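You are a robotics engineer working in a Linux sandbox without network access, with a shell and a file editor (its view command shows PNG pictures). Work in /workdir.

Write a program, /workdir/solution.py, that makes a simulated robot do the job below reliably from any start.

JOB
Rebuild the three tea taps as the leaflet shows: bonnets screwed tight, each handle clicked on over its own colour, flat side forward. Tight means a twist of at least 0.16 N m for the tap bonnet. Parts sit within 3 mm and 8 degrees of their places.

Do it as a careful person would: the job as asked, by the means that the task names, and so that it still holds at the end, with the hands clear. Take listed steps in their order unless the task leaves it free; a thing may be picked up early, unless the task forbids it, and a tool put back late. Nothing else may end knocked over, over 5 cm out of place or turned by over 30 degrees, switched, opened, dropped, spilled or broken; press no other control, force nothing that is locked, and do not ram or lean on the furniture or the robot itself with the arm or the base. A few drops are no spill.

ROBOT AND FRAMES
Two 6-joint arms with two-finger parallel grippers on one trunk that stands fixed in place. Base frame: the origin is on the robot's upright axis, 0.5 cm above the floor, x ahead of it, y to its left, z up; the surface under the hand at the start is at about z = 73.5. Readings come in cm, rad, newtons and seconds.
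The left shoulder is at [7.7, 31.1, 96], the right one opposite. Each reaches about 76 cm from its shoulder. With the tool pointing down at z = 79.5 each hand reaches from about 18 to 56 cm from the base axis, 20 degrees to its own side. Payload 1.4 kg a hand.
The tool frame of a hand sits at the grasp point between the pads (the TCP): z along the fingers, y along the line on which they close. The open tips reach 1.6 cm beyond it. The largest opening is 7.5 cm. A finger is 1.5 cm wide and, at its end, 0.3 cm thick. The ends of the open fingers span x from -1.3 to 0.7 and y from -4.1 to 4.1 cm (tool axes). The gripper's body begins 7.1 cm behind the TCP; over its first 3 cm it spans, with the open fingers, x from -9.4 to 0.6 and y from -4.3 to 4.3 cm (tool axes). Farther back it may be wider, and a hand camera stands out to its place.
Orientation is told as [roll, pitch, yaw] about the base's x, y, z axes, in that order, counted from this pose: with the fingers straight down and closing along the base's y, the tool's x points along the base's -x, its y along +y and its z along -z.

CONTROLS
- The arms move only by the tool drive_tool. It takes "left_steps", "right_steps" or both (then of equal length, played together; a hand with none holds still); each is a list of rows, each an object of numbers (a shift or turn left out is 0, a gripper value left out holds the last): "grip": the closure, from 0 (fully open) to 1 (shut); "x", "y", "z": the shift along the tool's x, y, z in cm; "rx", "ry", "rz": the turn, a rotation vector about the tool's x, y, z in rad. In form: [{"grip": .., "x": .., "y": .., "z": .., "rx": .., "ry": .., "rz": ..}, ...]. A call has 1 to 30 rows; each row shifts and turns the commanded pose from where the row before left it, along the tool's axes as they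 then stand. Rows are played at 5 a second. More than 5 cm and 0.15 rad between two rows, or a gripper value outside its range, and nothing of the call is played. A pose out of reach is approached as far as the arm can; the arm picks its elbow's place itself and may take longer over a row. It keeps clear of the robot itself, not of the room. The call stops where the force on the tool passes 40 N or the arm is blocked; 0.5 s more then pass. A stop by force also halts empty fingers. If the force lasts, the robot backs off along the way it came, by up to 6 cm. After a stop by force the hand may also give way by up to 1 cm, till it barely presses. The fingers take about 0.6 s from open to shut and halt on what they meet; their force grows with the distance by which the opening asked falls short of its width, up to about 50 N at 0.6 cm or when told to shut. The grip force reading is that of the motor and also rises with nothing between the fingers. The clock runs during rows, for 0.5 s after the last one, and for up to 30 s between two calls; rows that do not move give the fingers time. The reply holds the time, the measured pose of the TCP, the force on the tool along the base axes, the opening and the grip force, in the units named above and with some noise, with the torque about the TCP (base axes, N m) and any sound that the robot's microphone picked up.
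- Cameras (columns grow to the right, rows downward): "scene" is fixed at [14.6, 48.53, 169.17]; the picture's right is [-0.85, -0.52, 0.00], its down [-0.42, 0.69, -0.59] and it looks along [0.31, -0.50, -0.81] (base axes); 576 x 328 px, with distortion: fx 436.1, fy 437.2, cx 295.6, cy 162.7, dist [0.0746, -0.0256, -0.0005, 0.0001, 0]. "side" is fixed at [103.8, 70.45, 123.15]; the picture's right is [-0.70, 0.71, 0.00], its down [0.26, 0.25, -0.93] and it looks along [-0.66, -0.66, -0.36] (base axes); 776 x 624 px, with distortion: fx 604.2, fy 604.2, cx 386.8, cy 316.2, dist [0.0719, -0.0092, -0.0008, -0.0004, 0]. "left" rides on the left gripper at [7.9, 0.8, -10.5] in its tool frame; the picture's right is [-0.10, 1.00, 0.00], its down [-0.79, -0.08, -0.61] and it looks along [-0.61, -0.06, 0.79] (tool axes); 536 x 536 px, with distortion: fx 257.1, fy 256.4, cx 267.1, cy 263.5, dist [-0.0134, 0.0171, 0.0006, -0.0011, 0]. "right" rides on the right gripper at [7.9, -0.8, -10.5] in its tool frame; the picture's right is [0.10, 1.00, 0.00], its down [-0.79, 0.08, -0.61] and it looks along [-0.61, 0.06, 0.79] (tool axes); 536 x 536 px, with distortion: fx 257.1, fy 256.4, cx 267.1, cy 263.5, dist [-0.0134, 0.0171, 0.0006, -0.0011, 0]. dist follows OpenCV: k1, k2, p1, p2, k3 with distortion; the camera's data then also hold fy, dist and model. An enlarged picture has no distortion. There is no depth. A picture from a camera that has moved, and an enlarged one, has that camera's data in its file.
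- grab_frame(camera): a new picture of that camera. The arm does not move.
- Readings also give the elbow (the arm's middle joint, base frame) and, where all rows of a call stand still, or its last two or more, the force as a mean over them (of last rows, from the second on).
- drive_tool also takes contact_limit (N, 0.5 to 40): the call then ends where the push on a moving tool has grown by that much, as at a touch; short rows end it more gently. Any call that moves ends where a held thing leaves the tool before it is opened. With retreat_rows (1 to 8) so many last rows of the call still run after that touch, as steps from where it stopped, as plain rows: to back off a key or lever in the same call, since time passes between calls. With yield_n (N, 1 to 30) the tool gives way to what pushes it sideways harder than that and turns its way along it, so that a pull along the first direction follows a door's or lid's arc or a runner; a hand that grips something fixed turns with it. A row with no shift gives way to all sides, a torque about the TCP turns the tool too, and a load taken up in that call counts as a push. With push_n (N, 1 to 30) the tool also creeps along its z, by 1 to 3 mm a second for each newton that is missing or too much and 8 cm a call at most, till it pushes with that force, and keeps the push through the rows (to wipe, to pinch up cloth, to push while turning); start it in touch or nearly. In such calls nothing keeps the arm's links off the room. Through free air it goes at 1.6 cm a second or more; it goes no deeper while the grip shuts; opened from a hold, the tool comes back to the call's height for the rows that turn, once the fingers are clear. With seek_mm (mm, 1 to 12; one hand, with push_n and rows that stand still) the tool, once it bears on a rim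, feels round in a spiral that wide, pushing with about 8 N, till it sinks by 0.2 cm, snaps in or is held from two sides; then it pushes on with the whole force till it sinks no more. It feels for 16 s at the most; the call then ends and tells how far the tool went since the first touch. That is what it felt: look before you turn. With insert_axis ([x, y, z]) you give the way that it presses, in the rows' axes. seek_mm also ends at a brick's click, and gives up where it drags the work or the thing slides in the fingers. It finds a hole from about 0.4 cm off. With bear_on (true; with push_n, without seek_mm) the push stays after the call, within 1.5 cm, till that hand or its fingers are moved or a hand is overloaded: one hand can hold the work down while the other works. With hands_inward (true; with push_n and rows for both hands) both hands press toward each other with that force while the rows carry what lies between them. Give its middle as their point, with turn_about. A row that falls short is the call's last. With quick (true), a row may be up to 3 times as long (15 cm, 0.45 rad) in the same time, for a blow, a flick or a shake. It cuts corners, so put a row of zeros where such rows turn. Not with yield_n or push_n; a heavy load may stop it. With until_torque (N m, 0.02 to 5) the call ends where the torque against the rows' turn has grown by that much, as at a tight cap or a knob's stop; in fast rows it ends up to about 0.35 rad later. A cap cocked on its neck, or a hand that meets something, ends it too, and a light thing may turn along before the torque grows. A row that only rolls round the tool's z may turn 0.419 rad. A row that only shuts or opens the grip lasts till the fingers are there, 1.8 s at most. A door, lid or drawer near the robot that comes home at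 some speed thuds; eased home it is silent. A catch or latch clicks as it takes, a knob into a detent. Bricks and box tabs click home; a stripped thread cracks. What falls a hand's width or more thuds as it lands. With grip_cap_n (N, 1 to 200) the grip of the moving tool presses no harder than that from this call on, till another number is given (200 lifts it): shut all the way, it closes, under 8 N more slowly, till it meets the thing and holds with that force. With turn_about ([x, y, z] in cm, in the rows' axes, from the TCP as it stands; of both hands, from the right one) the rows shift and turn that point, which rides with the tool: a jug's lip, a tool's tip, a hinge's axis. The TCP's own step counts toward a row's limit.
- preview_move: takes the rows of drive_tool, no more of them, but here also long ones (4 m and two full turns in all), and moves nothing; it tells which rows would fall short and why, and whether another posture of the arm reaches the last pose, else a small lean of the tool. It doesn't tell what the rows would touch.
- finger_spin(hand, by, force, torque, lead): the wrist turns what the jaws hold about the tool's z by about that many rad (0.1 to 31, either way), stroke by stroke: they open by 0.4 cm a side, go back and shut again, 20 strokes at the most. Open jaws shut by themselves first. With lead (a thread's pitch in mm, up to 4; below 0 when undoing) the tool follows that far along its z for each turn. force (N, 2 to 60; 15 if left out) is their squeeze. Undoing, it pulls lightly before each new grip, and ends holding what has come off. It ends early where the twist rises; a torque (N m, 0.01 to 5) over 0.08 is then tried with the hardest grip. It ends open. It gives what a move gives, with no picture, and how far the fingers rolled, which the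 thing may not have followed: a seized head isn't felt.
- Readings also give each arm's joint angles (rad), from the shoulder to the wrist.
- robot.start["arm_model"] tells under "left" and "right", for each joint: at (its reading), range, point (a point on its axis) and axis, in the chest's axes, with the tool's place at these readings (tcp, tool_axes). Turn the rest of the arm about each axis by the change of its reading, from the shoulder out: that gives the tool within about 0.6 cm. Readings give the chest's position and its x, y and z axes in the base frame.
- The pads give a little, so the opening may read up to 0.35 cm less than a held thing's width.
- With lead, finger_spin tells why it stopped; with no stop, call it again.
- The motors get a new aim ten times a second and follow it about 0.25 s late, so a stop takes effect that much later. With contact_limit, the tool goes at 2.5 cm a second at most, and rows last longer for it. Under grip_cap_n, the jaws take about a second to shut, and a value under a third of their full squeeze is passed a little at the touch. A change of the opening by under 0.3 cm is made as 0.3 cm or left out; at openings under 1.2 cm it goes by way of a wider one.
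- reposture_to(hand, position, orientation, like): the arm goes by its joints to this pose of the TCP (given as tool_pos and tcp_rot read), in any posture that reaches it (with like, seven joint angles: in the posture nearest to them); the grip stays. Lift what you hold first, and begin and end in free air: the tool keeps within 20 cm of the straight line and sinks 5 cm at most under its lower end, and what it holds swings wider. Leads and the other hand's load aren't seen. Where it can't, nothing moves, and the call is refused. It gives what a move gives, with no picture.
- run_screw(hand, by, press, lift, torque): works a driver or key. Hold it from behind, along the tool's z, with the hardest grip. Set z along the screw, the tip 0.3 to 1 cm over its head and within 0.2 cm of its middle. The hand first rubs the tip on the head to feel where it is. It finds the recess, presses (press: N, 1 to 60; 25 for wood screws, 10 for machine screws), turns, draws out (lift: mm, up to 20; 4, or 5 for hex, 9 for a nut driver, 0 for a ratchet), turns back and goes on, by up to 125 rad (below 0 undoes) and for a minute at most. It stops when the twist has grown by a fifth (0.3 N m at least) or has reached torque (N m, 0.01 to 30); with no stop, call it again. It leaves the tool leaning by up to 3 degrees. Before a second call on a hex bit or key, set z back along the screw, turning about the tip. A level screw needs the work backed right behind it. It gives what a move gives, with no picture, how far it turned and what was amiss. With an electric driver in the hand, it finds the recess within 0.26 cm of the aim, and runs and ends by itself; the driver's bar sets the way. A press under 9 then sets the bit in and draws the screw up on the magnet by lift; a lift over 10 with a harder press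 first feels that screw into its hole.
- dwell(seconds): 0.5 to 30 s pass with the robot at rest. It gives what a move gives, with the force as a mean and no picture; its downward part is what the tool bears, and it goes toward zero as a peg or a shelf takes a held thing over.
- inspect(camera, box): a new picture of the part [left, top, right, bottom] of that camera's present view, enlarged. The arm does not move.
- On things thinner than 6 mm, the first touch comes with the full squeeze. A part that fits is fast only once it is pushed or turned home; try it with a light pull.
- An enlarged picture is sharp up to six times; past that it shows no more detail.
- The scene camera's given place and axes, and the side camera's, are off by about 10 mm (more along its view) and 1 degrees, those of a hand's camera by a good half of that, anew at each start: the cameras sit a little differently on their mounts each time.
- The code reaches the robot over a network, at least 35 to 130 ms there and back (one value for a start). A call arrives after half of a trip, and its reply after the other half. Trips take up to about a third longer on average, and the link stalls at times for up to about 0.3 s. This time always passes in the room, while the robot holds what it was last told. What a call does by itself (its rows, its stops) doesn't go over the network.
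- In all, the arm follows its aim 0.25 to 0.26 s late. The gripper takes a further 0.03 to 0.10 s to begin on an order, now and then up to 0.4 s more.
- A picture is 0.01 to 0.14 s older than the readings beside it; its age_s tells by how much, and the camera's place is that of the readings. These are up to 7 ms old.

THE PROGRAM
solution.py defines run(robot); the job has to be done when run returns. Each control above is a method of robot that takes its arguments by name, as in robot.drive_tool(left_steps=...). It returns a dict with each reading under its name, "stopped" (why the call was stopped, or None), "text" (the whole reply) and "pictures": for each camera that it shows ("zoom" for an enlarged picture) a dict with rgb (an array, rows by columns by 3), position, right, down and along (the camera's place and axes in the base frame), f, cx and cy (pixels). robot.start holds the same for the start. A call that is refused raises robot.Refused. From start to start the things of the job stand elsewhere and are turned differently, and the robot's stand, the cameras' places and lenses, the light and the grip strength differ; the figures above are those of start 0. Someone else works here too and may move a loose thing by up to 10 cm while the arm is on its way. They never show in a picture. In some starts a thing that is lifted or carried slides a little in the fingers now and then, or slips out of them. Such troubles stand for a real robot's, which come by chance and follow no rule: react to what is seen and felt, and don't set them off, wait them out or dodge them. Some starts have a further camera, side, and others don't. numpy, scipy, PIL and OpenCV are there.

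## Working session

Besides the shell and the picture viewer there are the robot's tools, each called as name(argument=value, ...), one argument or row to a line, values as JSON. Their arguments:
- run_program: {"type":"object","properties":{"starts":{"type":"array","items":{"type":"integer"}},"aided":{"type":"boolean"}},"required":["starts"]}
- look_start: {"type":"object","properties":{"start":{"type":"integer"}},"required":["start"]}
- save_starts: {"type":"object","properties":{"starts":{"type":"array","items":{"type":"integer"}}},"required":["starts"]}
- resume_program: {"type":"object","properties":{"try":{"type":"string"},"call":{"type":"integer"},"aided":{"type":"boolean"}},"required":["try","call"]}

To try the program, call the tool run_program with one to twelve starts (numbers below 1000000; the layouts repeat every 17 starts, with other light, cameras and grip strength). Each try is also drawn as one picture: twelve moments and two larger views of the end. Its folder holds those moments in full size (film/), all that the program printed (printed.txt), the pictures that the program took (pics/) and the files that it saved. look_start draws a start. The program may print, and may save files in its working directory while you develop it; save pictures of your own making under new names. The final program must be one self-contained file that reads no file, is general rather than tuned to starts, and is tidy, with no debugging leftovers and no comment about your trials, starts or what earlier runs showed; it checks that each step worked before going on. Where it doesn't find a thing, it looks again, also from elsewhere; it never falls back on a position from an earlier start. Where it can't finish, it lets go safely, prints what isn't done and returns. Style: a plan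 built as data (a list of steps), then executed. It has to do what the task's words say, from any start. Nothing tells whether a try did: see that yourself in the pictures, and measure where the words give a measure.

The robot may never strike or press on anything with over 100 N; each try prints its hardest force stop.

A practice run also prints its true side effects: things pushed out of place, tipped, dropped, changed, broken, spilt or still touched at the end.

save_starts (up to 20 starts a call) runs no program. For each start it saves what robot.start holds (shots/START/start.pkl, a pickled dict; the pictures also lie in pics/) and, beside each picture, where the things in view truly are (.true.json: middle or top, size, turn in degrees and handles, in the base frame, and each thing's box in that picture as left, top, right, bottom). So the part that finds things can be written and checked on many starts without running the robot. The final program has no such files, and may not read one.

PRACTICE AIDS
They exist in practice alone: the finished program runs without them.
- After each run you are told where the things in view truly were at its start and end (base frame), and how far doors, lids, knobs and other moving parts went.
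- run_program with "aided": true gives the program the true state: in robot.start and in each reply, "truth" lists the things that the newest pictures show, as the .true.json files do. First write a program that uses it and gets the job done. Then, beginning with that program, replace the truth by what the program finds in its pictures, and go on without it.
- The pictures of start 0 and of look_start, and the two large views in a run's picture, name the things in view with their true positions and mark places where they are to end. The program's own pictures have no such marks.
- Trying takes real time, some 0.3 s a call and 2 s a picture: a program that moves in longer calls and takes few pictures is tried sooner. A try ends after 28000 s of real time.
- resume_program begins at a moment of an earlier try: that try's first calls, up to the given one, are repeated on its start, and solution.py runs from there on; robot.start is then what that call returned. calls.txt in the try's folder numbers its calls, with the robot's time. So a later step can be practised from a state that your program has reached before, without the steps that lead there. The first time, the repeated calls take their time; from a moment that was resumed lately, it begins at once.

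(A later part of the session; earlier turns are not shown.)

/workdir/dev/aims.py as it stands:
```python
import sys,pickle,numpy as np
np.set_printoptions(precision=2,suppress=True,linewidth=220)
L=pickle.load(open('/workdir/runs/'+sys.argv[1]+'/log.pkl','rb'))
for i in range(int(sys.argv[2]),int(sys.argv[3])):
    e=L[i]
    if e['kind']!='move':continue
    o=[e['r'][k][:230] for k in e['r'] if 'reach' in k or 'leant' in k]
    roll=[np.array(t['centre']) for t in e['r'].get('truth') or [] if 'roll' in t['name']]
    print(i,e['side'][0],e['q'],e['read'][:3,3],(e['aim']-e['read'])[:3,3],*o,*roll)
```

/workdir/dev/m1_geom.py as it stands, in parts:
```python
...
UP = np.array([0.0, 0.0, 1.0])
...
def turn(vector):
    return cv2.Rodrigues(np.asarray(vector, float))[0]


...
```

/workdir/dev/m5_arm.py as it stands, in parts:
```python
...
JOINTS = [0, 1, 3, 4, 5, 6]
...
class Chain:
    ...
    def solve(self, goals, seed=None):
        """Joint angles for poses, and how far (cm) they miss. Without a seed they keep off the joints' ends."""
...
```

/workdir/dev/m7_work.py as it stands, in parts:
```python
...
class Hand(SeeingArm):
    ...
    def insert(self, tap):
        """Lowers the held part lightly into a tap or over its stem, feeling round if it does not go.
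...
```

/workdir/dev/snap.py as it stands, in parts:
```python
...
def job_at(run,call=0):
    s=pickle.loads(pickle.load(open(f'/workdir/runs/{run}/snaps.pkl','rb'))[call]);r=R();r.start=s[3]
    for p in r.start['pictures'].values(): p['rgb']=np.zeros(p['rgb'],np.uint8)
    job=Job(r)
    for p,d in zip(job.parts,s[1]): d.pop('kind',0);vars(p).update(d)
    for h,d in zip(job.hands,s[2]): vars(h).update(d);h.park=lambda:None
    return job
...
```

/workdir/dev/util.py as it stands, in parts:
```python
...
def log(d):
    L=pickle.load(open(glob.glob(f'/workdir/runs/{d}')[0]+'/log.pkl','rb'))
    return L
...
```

```bash
cd /workdir && python3 - <<'EOF'
import sys;sys.path.insert(0,'dev')
from util import *
import collections
L=log('031_start314')
base=set(L[5]['r']) if L[5]['kind']=='move' else set([e for e in L if e['kind']=='move'][3]['r'])
print(base)
n=0
for i,e in enumerate(L[:1000]):
    if e['kind']=='move':
        x={k:str(v)[:150] for k,v in e['r'].items() if k not in base and 'mean' not in k}
        if x and n<14: print(i,x);n+=1
EOF
python3 dev/aims.py 031_start314 480 560 | cut -c1-120 | awk 'NR%2==0' | head -40; python3 dev/aims.py 031_start314 745 790 | cut -c1-120 | head -34
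```

```text
{'left_joint angles', 'chest position', 'left_ft_force', 'left_elbow', 'truth', 'time', 'left_gripper_force', 'right_ft_force', 'stopped', 'right_tcp_rot', 'left_ft_torque', 'right_gripper_force', 'right_joint angles', 'chest axes', "right joints allow a turn about the tool's z of", 'left_grip_width', 'right_grip_width', 'left_tcp_rot', 'right_elbow', 'right_ft_torque', 'right_tool_pos', 'left_tool_pos'}
0 {"left joints allow a turn about the tool's z of": '[2.269, -1.92]'}
3 {"left joints allow a turn about the tool's z of": '[2.618, -1.571]'}
7 {"left joints allow a turn about the tool's z of": '[1.745, -2.618]'}
56 {"left joints allow a turn about the tool's z of": '[2.443, -1.745]'}
58 {"left joints allow a turn about the tool's z of": '[2.269, -1.92]'}
61 {"left joints allow a turn about the tool's z of": '[2.269, -1.92]'}
62 {"left joints allow a turn about the tool's z of": '[2.269, -1.92]'}
63 {"left joints allow a turn about the tool's z of": '[2.443, -1.92]'}
67 {"left joints allow a turn about the tool's z of": '[1.745, -2.618]'}
74 {"left joints allow a turn about the tool's z of": '[2.618, -1.571]'}
78 {"left joints allow a turn about the tool's z of": '[2.094, -2.094]'}
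80 {"left joints allow a turn about the tool's z of": '[2.094, -2.094]'}
81 {"left joints allow a turn about the tool's z of": '[2.094, -2.094]'}
84 {"left joints allow a turn about the tool's z of": '[2.094, -2.094]'}
481 l [ 0.74  0.89  1.07  0.49  1.44 -0.22] [ 48.87 -11.27  87.75] [-0.44 -0.21  0.65]
483 l [ 0.74  0.89  1.07  0.48  1.44 -0.22] [ 48.84 -11.27  87.6 ] [-0.29 -0.32  1.08]
485 l [ 0.74  0.89  1.07  0.48  1.44 -0.22] [ 48.88 -11.3   87.59] [-0.24 -0.38  1.19]
487 l [ 0.74  0.89  1.09  0.47  1.44 -0.22] [ 48.8  -11.23  87.3 ] [-0.17 -0.45  1.68]
492 l [ 0.74  0.89  1.09  0.46  1.43 -0.22] [ 48.92 -11.39  87.27] [-0.33 -0.26 -0.23]
497 l [ 0.19  0.52  1.78  0.37  1.55 -0.13] [49.36 21.62 83.38] [-0.49  0.6  -0.58]
502 l [ 0.19  0.62  1.84  0.24  1.55 -0.12] [49.18 21.67 78.68] [-0.32  0.39 -0.36]
504 l [ 0.19  0.63  1.83  0.25  1.55 -0.12] [49.26 21.67 78.76] [ 0.06  0.35 -0.17]
506 l [ 0.19  0.63  1.83  0.24  1.55 -0.12] [49.33 21.66 78.7 ] [-0.56  0.45 -0.39]
509 l [ 0.19  0.63  1.83  0.24  1.55 -0.12] [49.19 21.7  78.6 ] [-0.    0.45  0.46]
511 l [ 0.19  0.63  1.84  0.23  1.55 -0.12] [49.19 21.7  78.55] [0.04 0.5  0.62]
514 l [ 0.19  0.63  1.84  0.23  1.55 -0.12] [49.16 21.77 78.52] [-0.09  0.22  0.29]
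516 l [ 0.19  0.63  1.84  0.24  1.55 -0.12] [49.14 21.78 78.51] [-0.07  0.22  0.3 ]
518 l [ 0.64  0.86  0.77  1.06  1.52 -0.19] [48.78 -1.84 94.03] [-0.69 -0.22 -0.25]
522 l [ 0.63  0.82  0.96  0.91  1.5  -0.19] [48.63 -1.86 91.21] [-0.22  0.03  0.73]
524 l [ 0.63  0.82  0.95  0.92  1.49 -0.19] [48.45 -1.82 91.33] [-0.2   0.31 -0.26]
527 l [ 0.63  0.83  0.96  0.9   1.5  -0.19] [48.69 -1.96 91.13] [-0.27  0.15  0.85]
529 l [ 0.63  0.83  0.95  0.91  1.5  -0.19] [48.68 -1.95 91.16] [-0.24  0.07  0.84]
531 l [ 0.63  0.82  0.97  0.89  1.5  -0.18] [48.82 -1.99 91.27] [-0.36  0.07  0.74]
534 l [ 0.63  0.82  0.97  0.9   1.5  -0.19] [48.54 -1.79 91.12] [-0.32 -0.01  0.14]
536 l [ 0.63  0.82  0.96  0.91  1.5  -0.19] [48.5  -1.76 91.28] [-0.33 -0.02 -0.26]
540 l [ 0.63  0.82  0.96  0.89  1.5  -0.19] [48.76 -1.95 91.29] [-0.45 -0.   -0.46]
542 l [ 0.63  0.82  0.96  0.9   1.5  -0.19] [48.67 -1.88 91.26] [-0.34 -0.15  0.35]
544 l [ 0.63  0.82  0.97  0.89  1.5  -0.18] [48.76 -1.94 91.28] [-0.55 -0.08  0.3 ]
547 l [ 0.63  0.81  0.98  0.89  1.5  -0.19] [48.61 -1.83 91.16] [-0.39 -0.16  0.84]
549 l [ 0.63  0.81  0.98  0.89  1.5  -0.19] [48.62 -1.83 91.15] [-0.48 -0.12  0.83]
551 l [ 0.64  0.81  0.98  0.9   1.5  -0.18] [48.42 -1.77 91.28] [-0.28 -0.06  0.63]
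554 l [ 0.64  0.81  0.99  0.89  1.5  -0.19] [48.44 -1.77 91.22] [-0.3  -0.05  0.6 ]
556 l [ 0.64  0.81  0.98  0.89  1.5  -0.19] [48.56 -1.85 91.1 ] [-0.26 -0.08  0.75]
559 l [ 0.64  0.81  0.98  0.89  1.5  -0.19] [48.47 -1.79 91.08] [-0.49 -0.07  0.59]
745 l [ 0.64  0.83  0.96  0.88  1.5  -0.2 ] [48.89 -2.28 90.89] [-0.19  0.18  0.61]
746 l [ 0.64  0.83  0.97  0.88  1.5  -0.2 ] [48.86 -2.25 90.59] [-0.16  0.15  0.62]
747 l [ 0.64  0.83  0.97  0.88  1.5  -0.2 ] [48.84 -2.24 90.59] [-0.22  0.19  0.75]
748 l [ 0.64  0.83  0.97  0.88  1.5  -0.2 ] [48.85 -2.23 90.58] [-0.15  0.12  0.54]
749 l [ 0.64  0.83  0.98  0.86  1.5  -0.2 ] [48.97 -2.31 90.56] [-0.29  0.18  0.35]
751 l [ 0.64  0.83  0.95  0.88  1.5  -0.2 ] [49.15 -2.45 91.27] [-0.17  0.03  0.26]
752 l [ 0.64  0.85  0.81  0.98  1.5  -0.2 ] [49.52 -2.72 94.01] [-0.4   0.2  -0.29]
755 l [ 0.64  0.85  0.79  0.99  1.5  -0.2 ] [49.8  -2.91 94.55] [-0.26  0.07  0.01]
756 l [ 0.64  0.98  0.42  1.22  1.5  -0.2 ] [50.24 -3.21 97.89] [-0.43  0.19 -0.42]
757 r [-0.34 -0.21  2.03  1.16  1.54 -0.33] [ 25.95 -38.08  97.16] [ 0.04 -0.05  0.06]
758 r [-0.34 -0.21  2.03  1.16  1.54 -0.33] [ 25.95 -38.08  97.16] [ 0.04 -0.05  0.06]
759 r [-0.34 -0.21  2.03  1.17  1.54 -0.33] [ 25.68 -37.98  97.29] [ 0.28 -0.14  0.41]
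760 l [ 0.64  1.01  0.32  1.26  1.5  -0.2 ] [50.56 -3.45 98.68] [-2.21  1.26 -4.15] row 1 (row 1: the arm can't take tha
763 l [ 0.64  1.03  0.29  1.27  1.5  -0.2 ] [50.57 -3.47 98.79] [-1.76  0.91 -6.36] row 1 (row 1: the arm can't take tha
764 l [ 0.64  1.05  0.24  1.3   1.5  -0.21] [50.59 -3.47 98.89] [-1.83  0.85 -6.45] row 1 (row 1: the arm can't take tha
765 l [ 0.64  1.03  0.27  1.28  1.5  -0.22] [50.64 -3.48 99.1 ] [-1.93  0.79 -6.67] row 1 (row 1: the arm can't take tha
766 l [ 0.64  1.04  0.26  1.3   1.5  -0.22] [50.44 -3.32 98.67] [-1.78  0.57 -6.24] row 1 (row 1: the arm can't take tha
767 l [ 0.64  1.05  0.24  1.31  1.49 -0.23] [50.29 -3.25 98.96] [-1.68  0.44 -6.52] row 1 (row 1: the arm can't take tha
769 l [ 0.64  1.05  0.23  1.33  1.49 -0.24] [50.21 -3.22 98.87] [-1.76  0.34 -6.39] row 1 (row 1: the arm can't take tha
770 l [ 0.64  1.06  0.19  1.35  1.49 -0.25] [50.08 -3.16 99.79] [-1.69  0.23 -7.31] row 1 (row 1: the arm can't take tha
771 l [ 0.64  1.03  0.24  1.33  1.48 -0.27] [ 49.99  -3.18 100.  ] [-1.65  0.18 -7.6 ] row 1 (row 1: the arm can't take 
772 l [ 0.64  1.02  0.24  1.32  1.47 -0.27] [ 50.08  -3.25 100.32] [-1.8   0.2  -8.09] row 1 (row 1: the arm can't take 
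773 l [ 0.64  1.02  0.23  1.32  1.47 -0.28] [ 50.05  -3.25 100.5 ] [-1.8   0.22 -8.72] row 1 (row 1: the arm can't take 
775 l [ 0.64  1.03  0.19  1.35  1.46 -0.29] [ 49.95  -3.31 101.17] [-1.67  0.43 -9.77] row 1 (row 1: the arm can't take 
776 l [ 0.64  1.    0.21  1.34  1.44 -0.32] [ 49.79  -3.37 102.27] [ -1.54   0.51 -11.22] row 1 (row 1: the arm can't ta
777 l [ 0.64  0.98  0.24  1.32  1.44 -0.33] [ 49.74  -3.35 102.71] [ -1.49   0.49 -11.66] row 1 (row 1: the arm can't ta
778 l [ 0.64  0.97  0.22  1.33  1.43 -0.35] [ 49.57  -3.39 103.6 ] [ -1.32   0.53 -12.55] row 1 (row 1: the arm can't ta
779 l [ 0.64  0.94  0.23  1.33  1.41 -0.38] [ 49.3   -3.41 105.11] [ -1.05   0.55 -14.06] row 1 (row 1: the arm can't ta
782 l [ 0.63  0.91  0.24  1.33  1.39 -0.4 ] [ 49.07  -3.32 106.08] [ -0.93   0.58 -15.04] row 1 (row 1: the arm can't ta
783 l [ 0.63  0.91  0.18  1.37  1.36 -0.44] [ 48.56  -3.03 107.76] [ -0.42   0.29 -16.72] row 1 (row 1: the arm can't ta
784 l [ 0.62  0.84  0.23  1.35  1.32 -0.49] [ 48.03  -2.63 109.73] [  0.11  -0.12 -18.69] row 1 (row 1: the arm can't ta
785 l [ 0.6   0.8   0.24  1.37  1.27 -0.55] [ 47.32  -1.9  111.7 ] [  0.87  -0.88 -20.58] row 1 (row 1: the arm can't ta
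786 l [ 0.59  0.75  0.27  1.38  1.22 -0.6 ] [ 46.77  -1.3  113.05] [  1.6   -1.63 -21.68] row 1 (row 1: the arm can't ta
788 l [ 0.57  0.72  0.24  1.42  1.16 -0.66] [ 45.95  -0.3  115.02] [  0.14  -1.46 -24.48] row 1 (row 1: the arm can't ta
```

```bash
cd /workdir && cat dev/aims.py; python3 - <<'EOF'
import sys;sys.path.insert(0,'dev')
from snap import *
L=util.log('031_start314')
base=set([e for e in L if e['kind']=='move'][3]['r'])
n=0
for i,e in enumerate(L[:1000]):
    if e['kind']=='move':
        x={k:str(v)[:400] for k,v in e['r'].items() if k not in base and 'mean' not in k and 'allow' not in k}
        if x and n<3: print(i,x);n+=1
h=job_at('031_start314').hands[0];print(h.chain.range)
np.set_printoptions(precision=3,suppress=True)
for i in (478,497,502,516,517,518,522,527,559,603,615,749,751,752,755,756,760):
    e=L[i]
    if e['kind']=='move':
        a,m=h.chain.solve(e['aim'],e['q']);print(i,'q',e['q'],'read q',np.array(e['r']['left_joint angles'])[JOINTS]-e['q'],'aim-q',(a-e['q'])*1e3//1,'sag',e['sag']*1e3//1)
EOF
```

```text
import sys,pickle,numpy as np
np.set_printoptions(precision=2,suppress=True,linewidth=220)
L=pickle.load(open('/workdir/runs/'+sys.argv[1]+'/log.pkl','rb'))
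for i in range(int(sys.argv[2]),int(sys.argv[3])):
    e=L[i]
    if e['kind']!='move':continue
    o=[e['r'][k][:230] for k in e['r'] if 'reach' in k or 'leant' in k]
    roll=[np.array(t['centre']) for t in e['r'].get('truth') or [] if 'roll' in t['name']]
    print(i,e['side'][0],e['q'],e['read'][:3,3],(e['aim']-e['read'])[:3,3],*o,*roll)
760 {'left hand out of reach, approached as far as the arm can': "row 1 (row 1: the arm can't take that pose from this posture; short by 0.4 cm and 0.0 rad)"}
763 {'left hand out of reach, approached as far as the arm can': "row 1 (row 1: the arm can't take that pose from this posture; short by 2.3 cm and 0.07 rad)"}
764 {'left hand out of reach, approached as far as the arm can': "row 1 (row 1: the arm can't take that pose from this posture; short by 3.1 cm and 0.07 rad)"}
[[-2.583 -1.536  0.035 -1.536  0.035 -2.059]
 [ 3.019  2.059  3.054  1.536  3.107  2.059]]
478 q [ 0.745  0.892  1.078  0.471  1.437 -0.218] read q [ 0.002 -0.002  0.002 -0.002 -0.001 -0.   ] aim-q [  8.  -9.  35. -25.   0.  -7.] sag [  4. -20.  20. -13.   1.  -4.]
497 q [ 0.195  0.523  1.785  0.371  1.549 -0.126] read q [-0.003  0.001  0.     0.001  0.001  0.   ] aim-q [ -9.  -5.  31. -21.   5.  -3.] sag [  6. -20.  20. -15.   3.  -2.]
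502 q [ 0.194  0.623  1.836  0.236  1.548 -0.123] read q [-0.002 -0.002  0.     0.     0.     0.001] aim-q [-7.  0. 15. -9.  2. -6.] sag [  2. -18.  18. -13.   1.  -4.]
516 q [ 0.192  0.627  1.835  0.235  1.55  -0.123] read q [-0.     0.     0.003 -0.001  0.002  0.001] aim-q [ -4. -16.  14.  -9.  -1.  -8.] sag [ -4. -16.  15.  -9.  -1.  -8.]
517 q [ 0.192  0.56   1.804  0.327  1.55  -0.124] read q [-0.    -0.    -0.001  0.001  0.002  0.002] aim-q [ -4. -28.   5.   4.  -1.  -8.] sag [ -4. -16.  15.  -9.  -1.  -8.]
518 q [ 0.638  0.864  0.769  1.064  1.518 -0.186] read q [ 0.004 -0.002  0.004 -0.001 -0.001  0.001] aim-q [  9. -17.  37. -12.  -9. -10.] sag [ -4. -16.  15.  -9.  -1.  -8.]
522 q [ 0.634  0.824  0.956  0.909  1.499 -0.186] read q [-0.    -0.     0.     0.    -0.002 -0.001] aim-q [ -1. -36.  38. -22. -11.  -7.] sag [ -2. -20.  20. -14.  -3.  -8.]
527 q [ 0.634  0.826  0.956  0.904  1.496 -0.188] read q [-0.    -0.     0.002 -0.002  0.001  0.001] aim-q [  3. -45.  49. -28.   7.  -1.] sag [ -2. -20.  20. -16.  -1.  -7.]
559 q [ 0.635  0.812  0.982  0.893  1.5   -0.186] read q [ 0.004 -0.     0.001 -0.001 -0.001 -0.001] aim-q [  6. -31.  31. -10.  -1.  -2.] sag [  4. -20.  20. -19.   1.  -1.]
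603 q [ 0.639  0.828  0.949  0.908  1.5   -0.191] read q [ 0.    -0.001  0.    -0.     0.003  0.001] aim-q [  1. -20.  35. -16.   7.  -1.] sag [  4. -20.  20. -20.   2.  -2.]
615 q [ 0.639  0.828  0.952  0.903  1.502 -0.189] read q [ 0.    -0.001 -0.001  0.001  0.001 -0.001] aim-q [  2. -22.  34. -14.   2.  -1.] sag [  3. -20.  20. -20.   2.  -2.]
749 q [ 0.639  0.83   0.976  0.865  1.5   -0.2  ] read q [-0.002  0.001 -0.     0.001  0.001  0.001] aim-q [  1. -36.  52. -31.   2.  -5.] sag [  1. -20.  20. -19.   1.   1.]
751 q [ 0.639  0.829  0.952  0.879  1.5   -0.199] read q [ 0.    -0.    -0.001  0.001  0.001 -0.   ] aim-q [  1. -18.  22. -13.   1.  -1.] sag [  1. -20.  20. -19.   1.   1.]
752 q [ 0.639  0.849  0.813  0.982  1.5   -0.199] read q [-0.002 -0.001  0.     0.001  0.001 -0.   ] aim-q [  1. -13.  30.  -6.   1.   1.] sag [  1. -20.  20. -19.   1.   1.]
755 q [ 0.639  0.853  0.788  0.988  1.502 -0.198] read q [ 0.    -0.001  0.003 -0.002 -0.001  0.001] aim-q [  1. -25.  45. -26.   0.   0.] sag [  1. -20.  20. -19.   1.   1.]
756 q [ 0.639  0.978  0.421  1.218  1.502 -0.203] read q [ 0.    -0.004  0.008 -0.003 -0.001  0.001] aim-q [  1. -60. 129. -62.   1.   5.] sag [  1. -20.  20. -19.   1.   1.]
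760 q [ 0.639  1.014  0.323  1.256  1.501 -0.203] read q [ 0.     0.012 -0.023  0.013 -0.     0.001] aim-q [  16. -222.  563. -283.   80.  172.] sag [  1. -20.  20. -19.   1.   1.]
```

```bash
cd /workdir && cat > dev/drift.py <<'EOF'
"""drift.py GLOB: median of aim-read in the tool frame over stretches of calls"""
import sys;sys.path.insert(0,'/workdir/dev')
from v import *
np.set_printoptions(precision=1,suppress=True,linewidth=250)
for d in sorted(glob.glob('/workdir/runs/'+sys.argv[1])):
    L=log(d.split('/')[-1])
    for side in ('left','right'):
        M=[(i,e) for i,e in enumerate(L) if e['kind']=='move' and e['side']==side]
        o=[]
        for k in range(0,min(len(M)-30,700),int(sys.argv[2])):
            X=[]
            for i,e in M[k:k+int(sys.argv[2])]:
                r=e['read'][:3,3]-(6,30*(1 if side=='left' else -1),0);X.append((e['aim']-e['read'])[:3,3]@turn(UP*np.arctan2(r[1],r[0])))
            o.append('%d:%d,%d,%d'%(M[k][0],*np.round(np.median(X,0)*10)))
        print(d[-3:],side[0],*o)
EOF
OMP_NUM_THREADS=1 python3 dev/drift.py '031_*' 70
```

```text
312 l 0:-1,0,-4 143:-1,-1,-12 228:1,1,-5 332:1,0,-1 444:1,1,-2 594:0,1,-1 673:0,2,-1 803:0,1,-2 881:1,2,0
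312 r 4:0,0,-1 704:0,-2,-3 955:-1,-1,-3 1034:-1,-1,-3 1121:-1,-2,0 1259:-1,-1,0
313 l 0:0,0,-3 153:-22,0,-37 233:-2,-2,-8 329:-1,-2,-4 428:-2,-1,-6 607:-2,-1,-5 687:-3,0,-2 819:-3,-1,-4 900:-3,0,-2
313 r 2:0,0,-1 580:1,0,-3 992:-1,2,-7 1075:-2,2,-4 1154:-1,1,-3 1283:-1,1,-2
314 l 0:0,1,0 168:-3,-1,-9 254:-4,-2,-9 342:-3,1,-2 439:-3,-2,0 528:-3,-2,4 614:-3,-2,3 697:-4,-1,3 789:107,-7,-276 869:38,364,-353
314 r 2:1,-2,2 1071:2,0,4 1284:2,-1,2 1368:3,-1,2 1447:4,0,1 1526:6,3,4 1614:6,-2,9 1700:6,0,8 1787:6,-1,9 1880:6,-2,8
315 l 0:0,1,-3 156:-19,1,-30 234:-2,1,-9 328:-1,-1,-2 425:-1,1,-4 522:-2,2,-5 680:-2,0,-5 760:-2,0,-3
315 r 4:0,2,-2 622:0,1,-5 872:-2,1,-6 951:-1,0,-5 1036:-2,1,-6 1120:-2,0,-5 1200:0,1,-2 1324:0,-1,-6
316 l 0:0,-1,-4 114:-3,0,-10 204:-2,-2,-11 297:0,-2,-2 394:0,0,1 1020:-1,0,0 1372:-1,0,-5 1471:-1,0,-2 1601:0,2,-5
316 r 2:-4,0,-12 541:-12,3,-14 627:-14,7,-15 714:-11,4,-11 809:-1,0,-2 940:0,0,0 1192:0,2,-1 1516:-1,2,-3 1766:-1,4,0 1845:-1,2,0
317 l 0:1,-1,-3 110:-1,1,-10 204:-1,-1,-17 289:1,-1,-7 386:2,-1,-2 496:1,-1,-8 634:2,2,-6 713:2,2,-5
317 r 2:0,2,-2 832:-1,2,-3 910:-1,2,-2 998:-1,2,-5 1082:-1,3,-5 1169:0,4,-4 1310:0,2,-2
318 l 0:0,-1,-4 114:-2,-1,-8 206:-6,-2,-19 291:0,-2,-1 394:-1,-2,-7 494:-1,-1,-5 635:-2,-1,-1 716:-2,-2,0
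318 r 2:1,0,1 784:-1,0,-2 867:-2,0,-3 946:-1,-1,-1 1038:-2,-1,-1 1117:-2,0,0 1205:-2,2,2 1339:-3,1,1
319 l 0:0,-2,-3 111:-1,0,-8 204:-1,-3,-12 292:0,-1,-5 397:0,0,-7 485:0,-1,-8 638:0,2,-9 717:1,2,-5
319 r 4:2,2,-3 793:0,2,-6 877:0,1,-5 957:0,2,-5 1048:0,2,-5 1127:1,2,-6 1217:2,3,-2
320 l 0:-1,0,-4 115:-2,1,-9 204:-7,-1,-20 291:0,-3,-5 398:0,-3,-6 501:0,-2,-3 599:-2,-1,-2 680:-3,0,-2 811:-4,-1,-2 891:-4,-1,0
320 r 2:1,1,-3 952:0,1,-2 1035:0,0,-2 1158:1,-1,2 1297:-1,-2,0
321 l 0:0,-1,-4 113:-1,1,-9 205:-10,1,-21 288:-1,-1,-3 395:0,-1,-3 497:-1,-1,-5 627:-2,-1,-1 707:-2,-1,-2
321 r 2:1,1,-3 769:-1,1,-5 848:-1,1,-4 933:0,1,-5 1020:-2,2,-4 1100:-2,4,-1 1228:-2,3,-3
322 l 0:0,0,-4 112:-2,1,-9 206:-1,0,-10 298:0,-1,-6 393:0,-1,-7 496:-1,-1,-7 646:-1,1,-3 726:-2,-1,-5 863:-2,-1,-6
322 r 4:1,1,-1 770:1,0,-5 1008:0,1,-3 1088:-1,0,-2 1176:-2,1,-1 1311:-2,1,1
323 l 0:0,0,-2 148:-1,3,-7 232:-2,-2,-5 331:0,0,-4 433:-1,0,-4 581:-1,0,-2 661:-2,0,0
323 r 4:1,0,-1 726:0,1,-4 814:-1,2,-3 894:-2,1,-1 980:-3,1,-1 1066:-3,2,-1 1150:-2,3,4 1275:-4,3,1
```

```bash
cd /workdir && wc -l dev/m*.py && cat dev/m5_arm.py
```

```text
   91 dev/m1_geom.py
  228 dev/m2_shape.py
  158 dev/m3_things.py
  179 dev/m4_vision.py
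  175 dev/m5_arm.py
  212 dev/m6_hand.py
  357 dev/m7_work.py
  107 dev/m8_stray.py
  245 dev/m9_job.py
 1752 total
from m4_vision import *  #dev

# ---------------------------------------------------------------- moving an arm

JOINTS = [0, 1, 3, 4, 5, 6]
FRICTION_LAG = np.array([3, 15, 7, 7, 5, 4]) * 1e-3
BACKLASH = np.array([2.7, 0, 0, 0, 1, 0]) * 1e-3
STIFFNESS = np.array([80, 80, 80, 10, 10, 10]) * 100.0
LEAST_ROOM = np.array([0.05, 0.05, 0.2, 0.06, 0.15, 0.06])
EASY_ROOM = np.array([0.3, 0.3, 1.15, 0.3, 0.6, 0.3])
TURNING_COST = np.array([0.3, 0, 0, 0, 0.2, 0.08])


def tool_rotation(yaw, tilt):
    """Fingers down, then tilted so that they point outward along yaw; they close level."""
    return turn(UP * yaw) @ turn((0, -tilt, 0)) @ TOOL_DOWN


class Chain:
    """An arm's kinematics. Joint angles and poses may come in stacks."""

    def __init__(self, start, side):
        model = start["arm_model"][side]
        chest = pose(start["chest position"], Rotation.from_matrix(np.transpose(start["chest axes"])).as_matrix())
        self.home, self.range = np.array(model["at"])[JOINTS], np.array(model["range"])[JOINTS].T
        self.ahead = self.home * (0, 1, 1, 1, 1, 0)
        self.points = carry(chest, model["point"])[JOINTS]
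        self.axes = unit(np.array(model["axis"])[JOINTS]) @ chest[:3, :3].T
        self.tool = chest @ pose(model["tcp"], Rotation.from_matrix(np.transpose(model["tool_axes"])).as_matrix())

    def forward(self, angles):
        """The tool's pose and the Jacobian."""
        moved, points, axes = np.broadcast_to(np.eye(4), angles.shape[:-1] + (4, 4)), [], []
        for point, axis, angle in zip(self.points, self.axes, np.moveaxis(angles - self.home, -1, 0)):
            points.append(moved[..., :3, :3] @ point + moved[..., :3, 3])
            axes.append(moved[..., :3, :3] @ axis)
            screw = np.zeros((4, 4))
            screw[:3, :3], screw[:3, 3] = np.cross(np.eye(3), axis), np.cross(point, axis)
            angle = angle[..., None, None]
            moved = moved @ (np.eye(4) + np.sin(angle) * screw + (1 - np.cos(angle)) * (screw @ screw))
        tool, points, axes = moved @ self.tool, np.stack(points, -1), np.stack(axes, -1)
        return tool, np.concatenate([np.cross(axes, tool[..., :3, 3:] - points, axis=-2), axes], -2)

    def solve(self, goals, seed=None):
        """Joint angles for poses, and how far (cm) they miss. Without a seed they keep off the joints' ends."""
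        low, high = self.range + np.outer((1, -1), LEAST_ROOM) * (seed is None)
        seed = self.ahead if seed is None else seed
        angles, weight = np.broadcast_to(seed, goals.shape[:-2] + (6,)), np.repeat([1.0, 20.0], 3)
        for _ in range(30):
            tool, jacobian = self.forward(angles)
            swing = turn_vector(goals[..., :3, :3] @ np.swapaxes(tool[..., :3, :3], -1, -2))
            error = np.concatenate([(goals - tool)[..., :3, 3], swing], -1) * weight
            if abs(error).max() < 1e-3:
                break
            pull = np.swapaxes(jacobian, -1, -2) * weight
            wish = pull @ error[..., None]
            pull = pull * np.where(wish < 0, (angles > low)[..., None], (angles < high)[..., None])
            step = np.linalg.solve(pull @ np.swapaxes(pull, -1, -2) + 0.5 * np.eye(6), pull @ error[..., None])[..., 0]
            angles = np.clip(angles + step / np.maximum(1, abs(step).max(-1, keepdims=True) / 0.3), low, high)
        return angles, norm(error, axis=-1)

    def strain(self, goals, slack):
        """How near poses bring the joints to their ends and the elbow to stretching; inf out of reach by slack (cm)."""
        angles, miss = self.solve(goals)
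        room = np.minimum(angles - self.range[0], self.range[1] - angles)
        strain = np.maximum(1 - room / EASY_ROOM, 0) ** 2 + TURNING_COST * (angles - self.ahead) ** 2
        return np.where(miss < slack, strain.sum(-1) + miss, np.inf)


class Arm:
    """Moves an arm whose joints lag and sag, and whose hand is turned against its readings by skew."""

    def __init__(self, robot, side):
        self.robot, self.side, self.chain = robot, side, Chain(robot.start, side)
        self.skew, self.sag, self.angles = np.eye(4), np.zeros(6), self.chain.home
        self.take(robot.start)
        self.aim, self.adrift = self.read, False

    def take(self, reply):
        own = {key.split("_", 1)[1]: value for key, value in reply.items() if key.startswith(self.side + "_")}
        self.read = pose(own["tool_pos"], Rotation.from_euler("xyz", own["tcp_rot"]).as_matrix() @ TOOL_DOWN)
        motors = self.chain.solve(self.read, np.array(own["joint angles"])[JOINTS])[0]
        self.angles = np.clip(self.angles, motors - BACKLASH, motors + BACKLASH)
        self.posture = self.chain.forward(self.angles)[0]
        self.force, self.torque = np.array(own["ft_force"]), np.array(own["ft_torque"])
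        self.opening = own["grip_width"]
        self.stopped = bool(reply.get("stopped")) or any("out of reach" in key for key in own)
        note_move(self, reply)  #dev

    @property
    def tool(self):
        return self.posture @ self.skew

    def play(self, aims, opening=None, **options):
        """Leads the commanded pose through the aims."""
        rows = []
        for aim in aims:
            twist = to_twist(inv(self.aim) @ aim)
            count = int(max(norm(twist[:3]) / 4.9, norm(twist[3:]) / 0.145)) + 1
            for k in range(count):
                row = np.r_[turn(-twist[3:] * k / count) @ twist[:3], twist[3:]] / count
                rows.append(dict(zip(("x", "y", "z", "rx", "ry", "rz"), row.tolist())))
            self.aim = aim
        if opening is not None:
            rows[0]["grip"] = float(np.clip(1 - opening / FULL_OPENING, 0, 1))
        for first in range(0, len(rows), 30):
            self.take(self.robot.drive_tool(**{self.side + "_steps": rows[first:first + 30]}, **options))
            if self.stopped:
                self.aim, self.adrift = self.read, True
                break

    def regain_aim(self):
        """A stop leaves the commanded pose unknown. Going by the joints to where the tool is sets it anew."""
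        here, rotation = self.read, Rotation.from_matrix(self.read[:3, :3] @ TOOL_DOWN)
        with contextlib.suppress(self.robot.Refused):
            self.take(self.robot.reposture_to(hand=self.side, position=here[:3, 3].tolist(),
                                              orientation=rotation.as_euler("xyz").tolist(),
                                              like=np.insert(self.angles, 2, 0).tolist()))
            self.aim, self.adrift = here, self.stopped
            say('   REGAIN', len(LOG) - 1, to_twist(inv(here) @ self.read) * [1, 1, 1, 57, 57, 57])  #dev

    def follow(self, poses, push=0.0, learn=0.0, **options):
        """Takes the tool through poses, ahead by what friction holds back and by what it takes to push down
        (N). The share learn of the miss that remains is put down to sag."""
        before, trend, aims = self.angles, 0, []
        for angles in self.chain.solve(np.array(poses) @ inv(self.skew))[0]:
            trend = np.clip(trend + (angles - before) / 0.0025, -2, 2)
            load = -push * self.chain.forward(angles)[1][2] / STIFFNESS
            aims.append(self.chain.forward(angles + (FRICTION_LAG + BACKLASH) * np.tanh(trend) + self.sag + load)[0])
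            before = angles
        self.play(aims, **options)
        if not self.stopped:
            self.sag = np.clip(self.sag + learn * np.clip(before - self.angles, -0.01, 0.01), -0.02, 0.02)

    def relax(self):
        self.follow([self.tool])

    def grip(self, opening, squeeze=15):
        """Moves the fingers and waits till they rest."""
        self.play([self.aim], opening, grip_cap_n=squeeze)
        for _ in range(6):
            before = self.opening
            if abs(before - opening) < 0.15:
                break
            self.take(self.robot.dwell(seconds=0.5))
            if abs(self.opening - before) < 0.03:
                break

    def line(self, start, goal, step):
        shift, swing = (goal - start)[:3, 3], turn_vector(goal[:3, :3] @ start[:3, :3].T)
        count = int(max(norm(shift) / step, norm(swing) / 0.12)) + 1
        return [pose(start[:3, 3] + share * shift, turn(share * swing) @ start[:3, :3])
                for share in np.arange(1, count + 1) / count]

    def arc(self, start, goal):
        """The way between two poses on which all joints turn evenly."""
        first, last = self.chain.solve(np.array([start, goal]) @ inv(self.skew))[0]
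        count = int(norm((last - first) / (0.06, 0.07, 0.08, 0.12, 0.12, 0.13))) + 2
        return list(self.chain.forward(np.linspace(first, last, count)[1:])[0] @ self.skew)

    def go(self, goal, step=3.0, **options):
        self.follow(self.line(self.tool, goal, step), **options)

    def misses(self, goal, point):
        """How far (cm) this point of the tool frame is from where goal puts it; height and turn count less."""
        shift = carry(goal, point) - carry(self.tool, point)
        return max(norm(shift * (1, 1, 0.5)), 4 * norm(to_twist(inv(goal) @ self.tool)[3:]))

    def settle(self, goal, point, within):
        """Closes in on a pose. Gives the miss that is left."""
        for _ in range(5):
            if self.misses(goal, point) < within:
                break
            self.go(goal, step=1.0, learn=0.2)
        return self.misses(goal, point)
```

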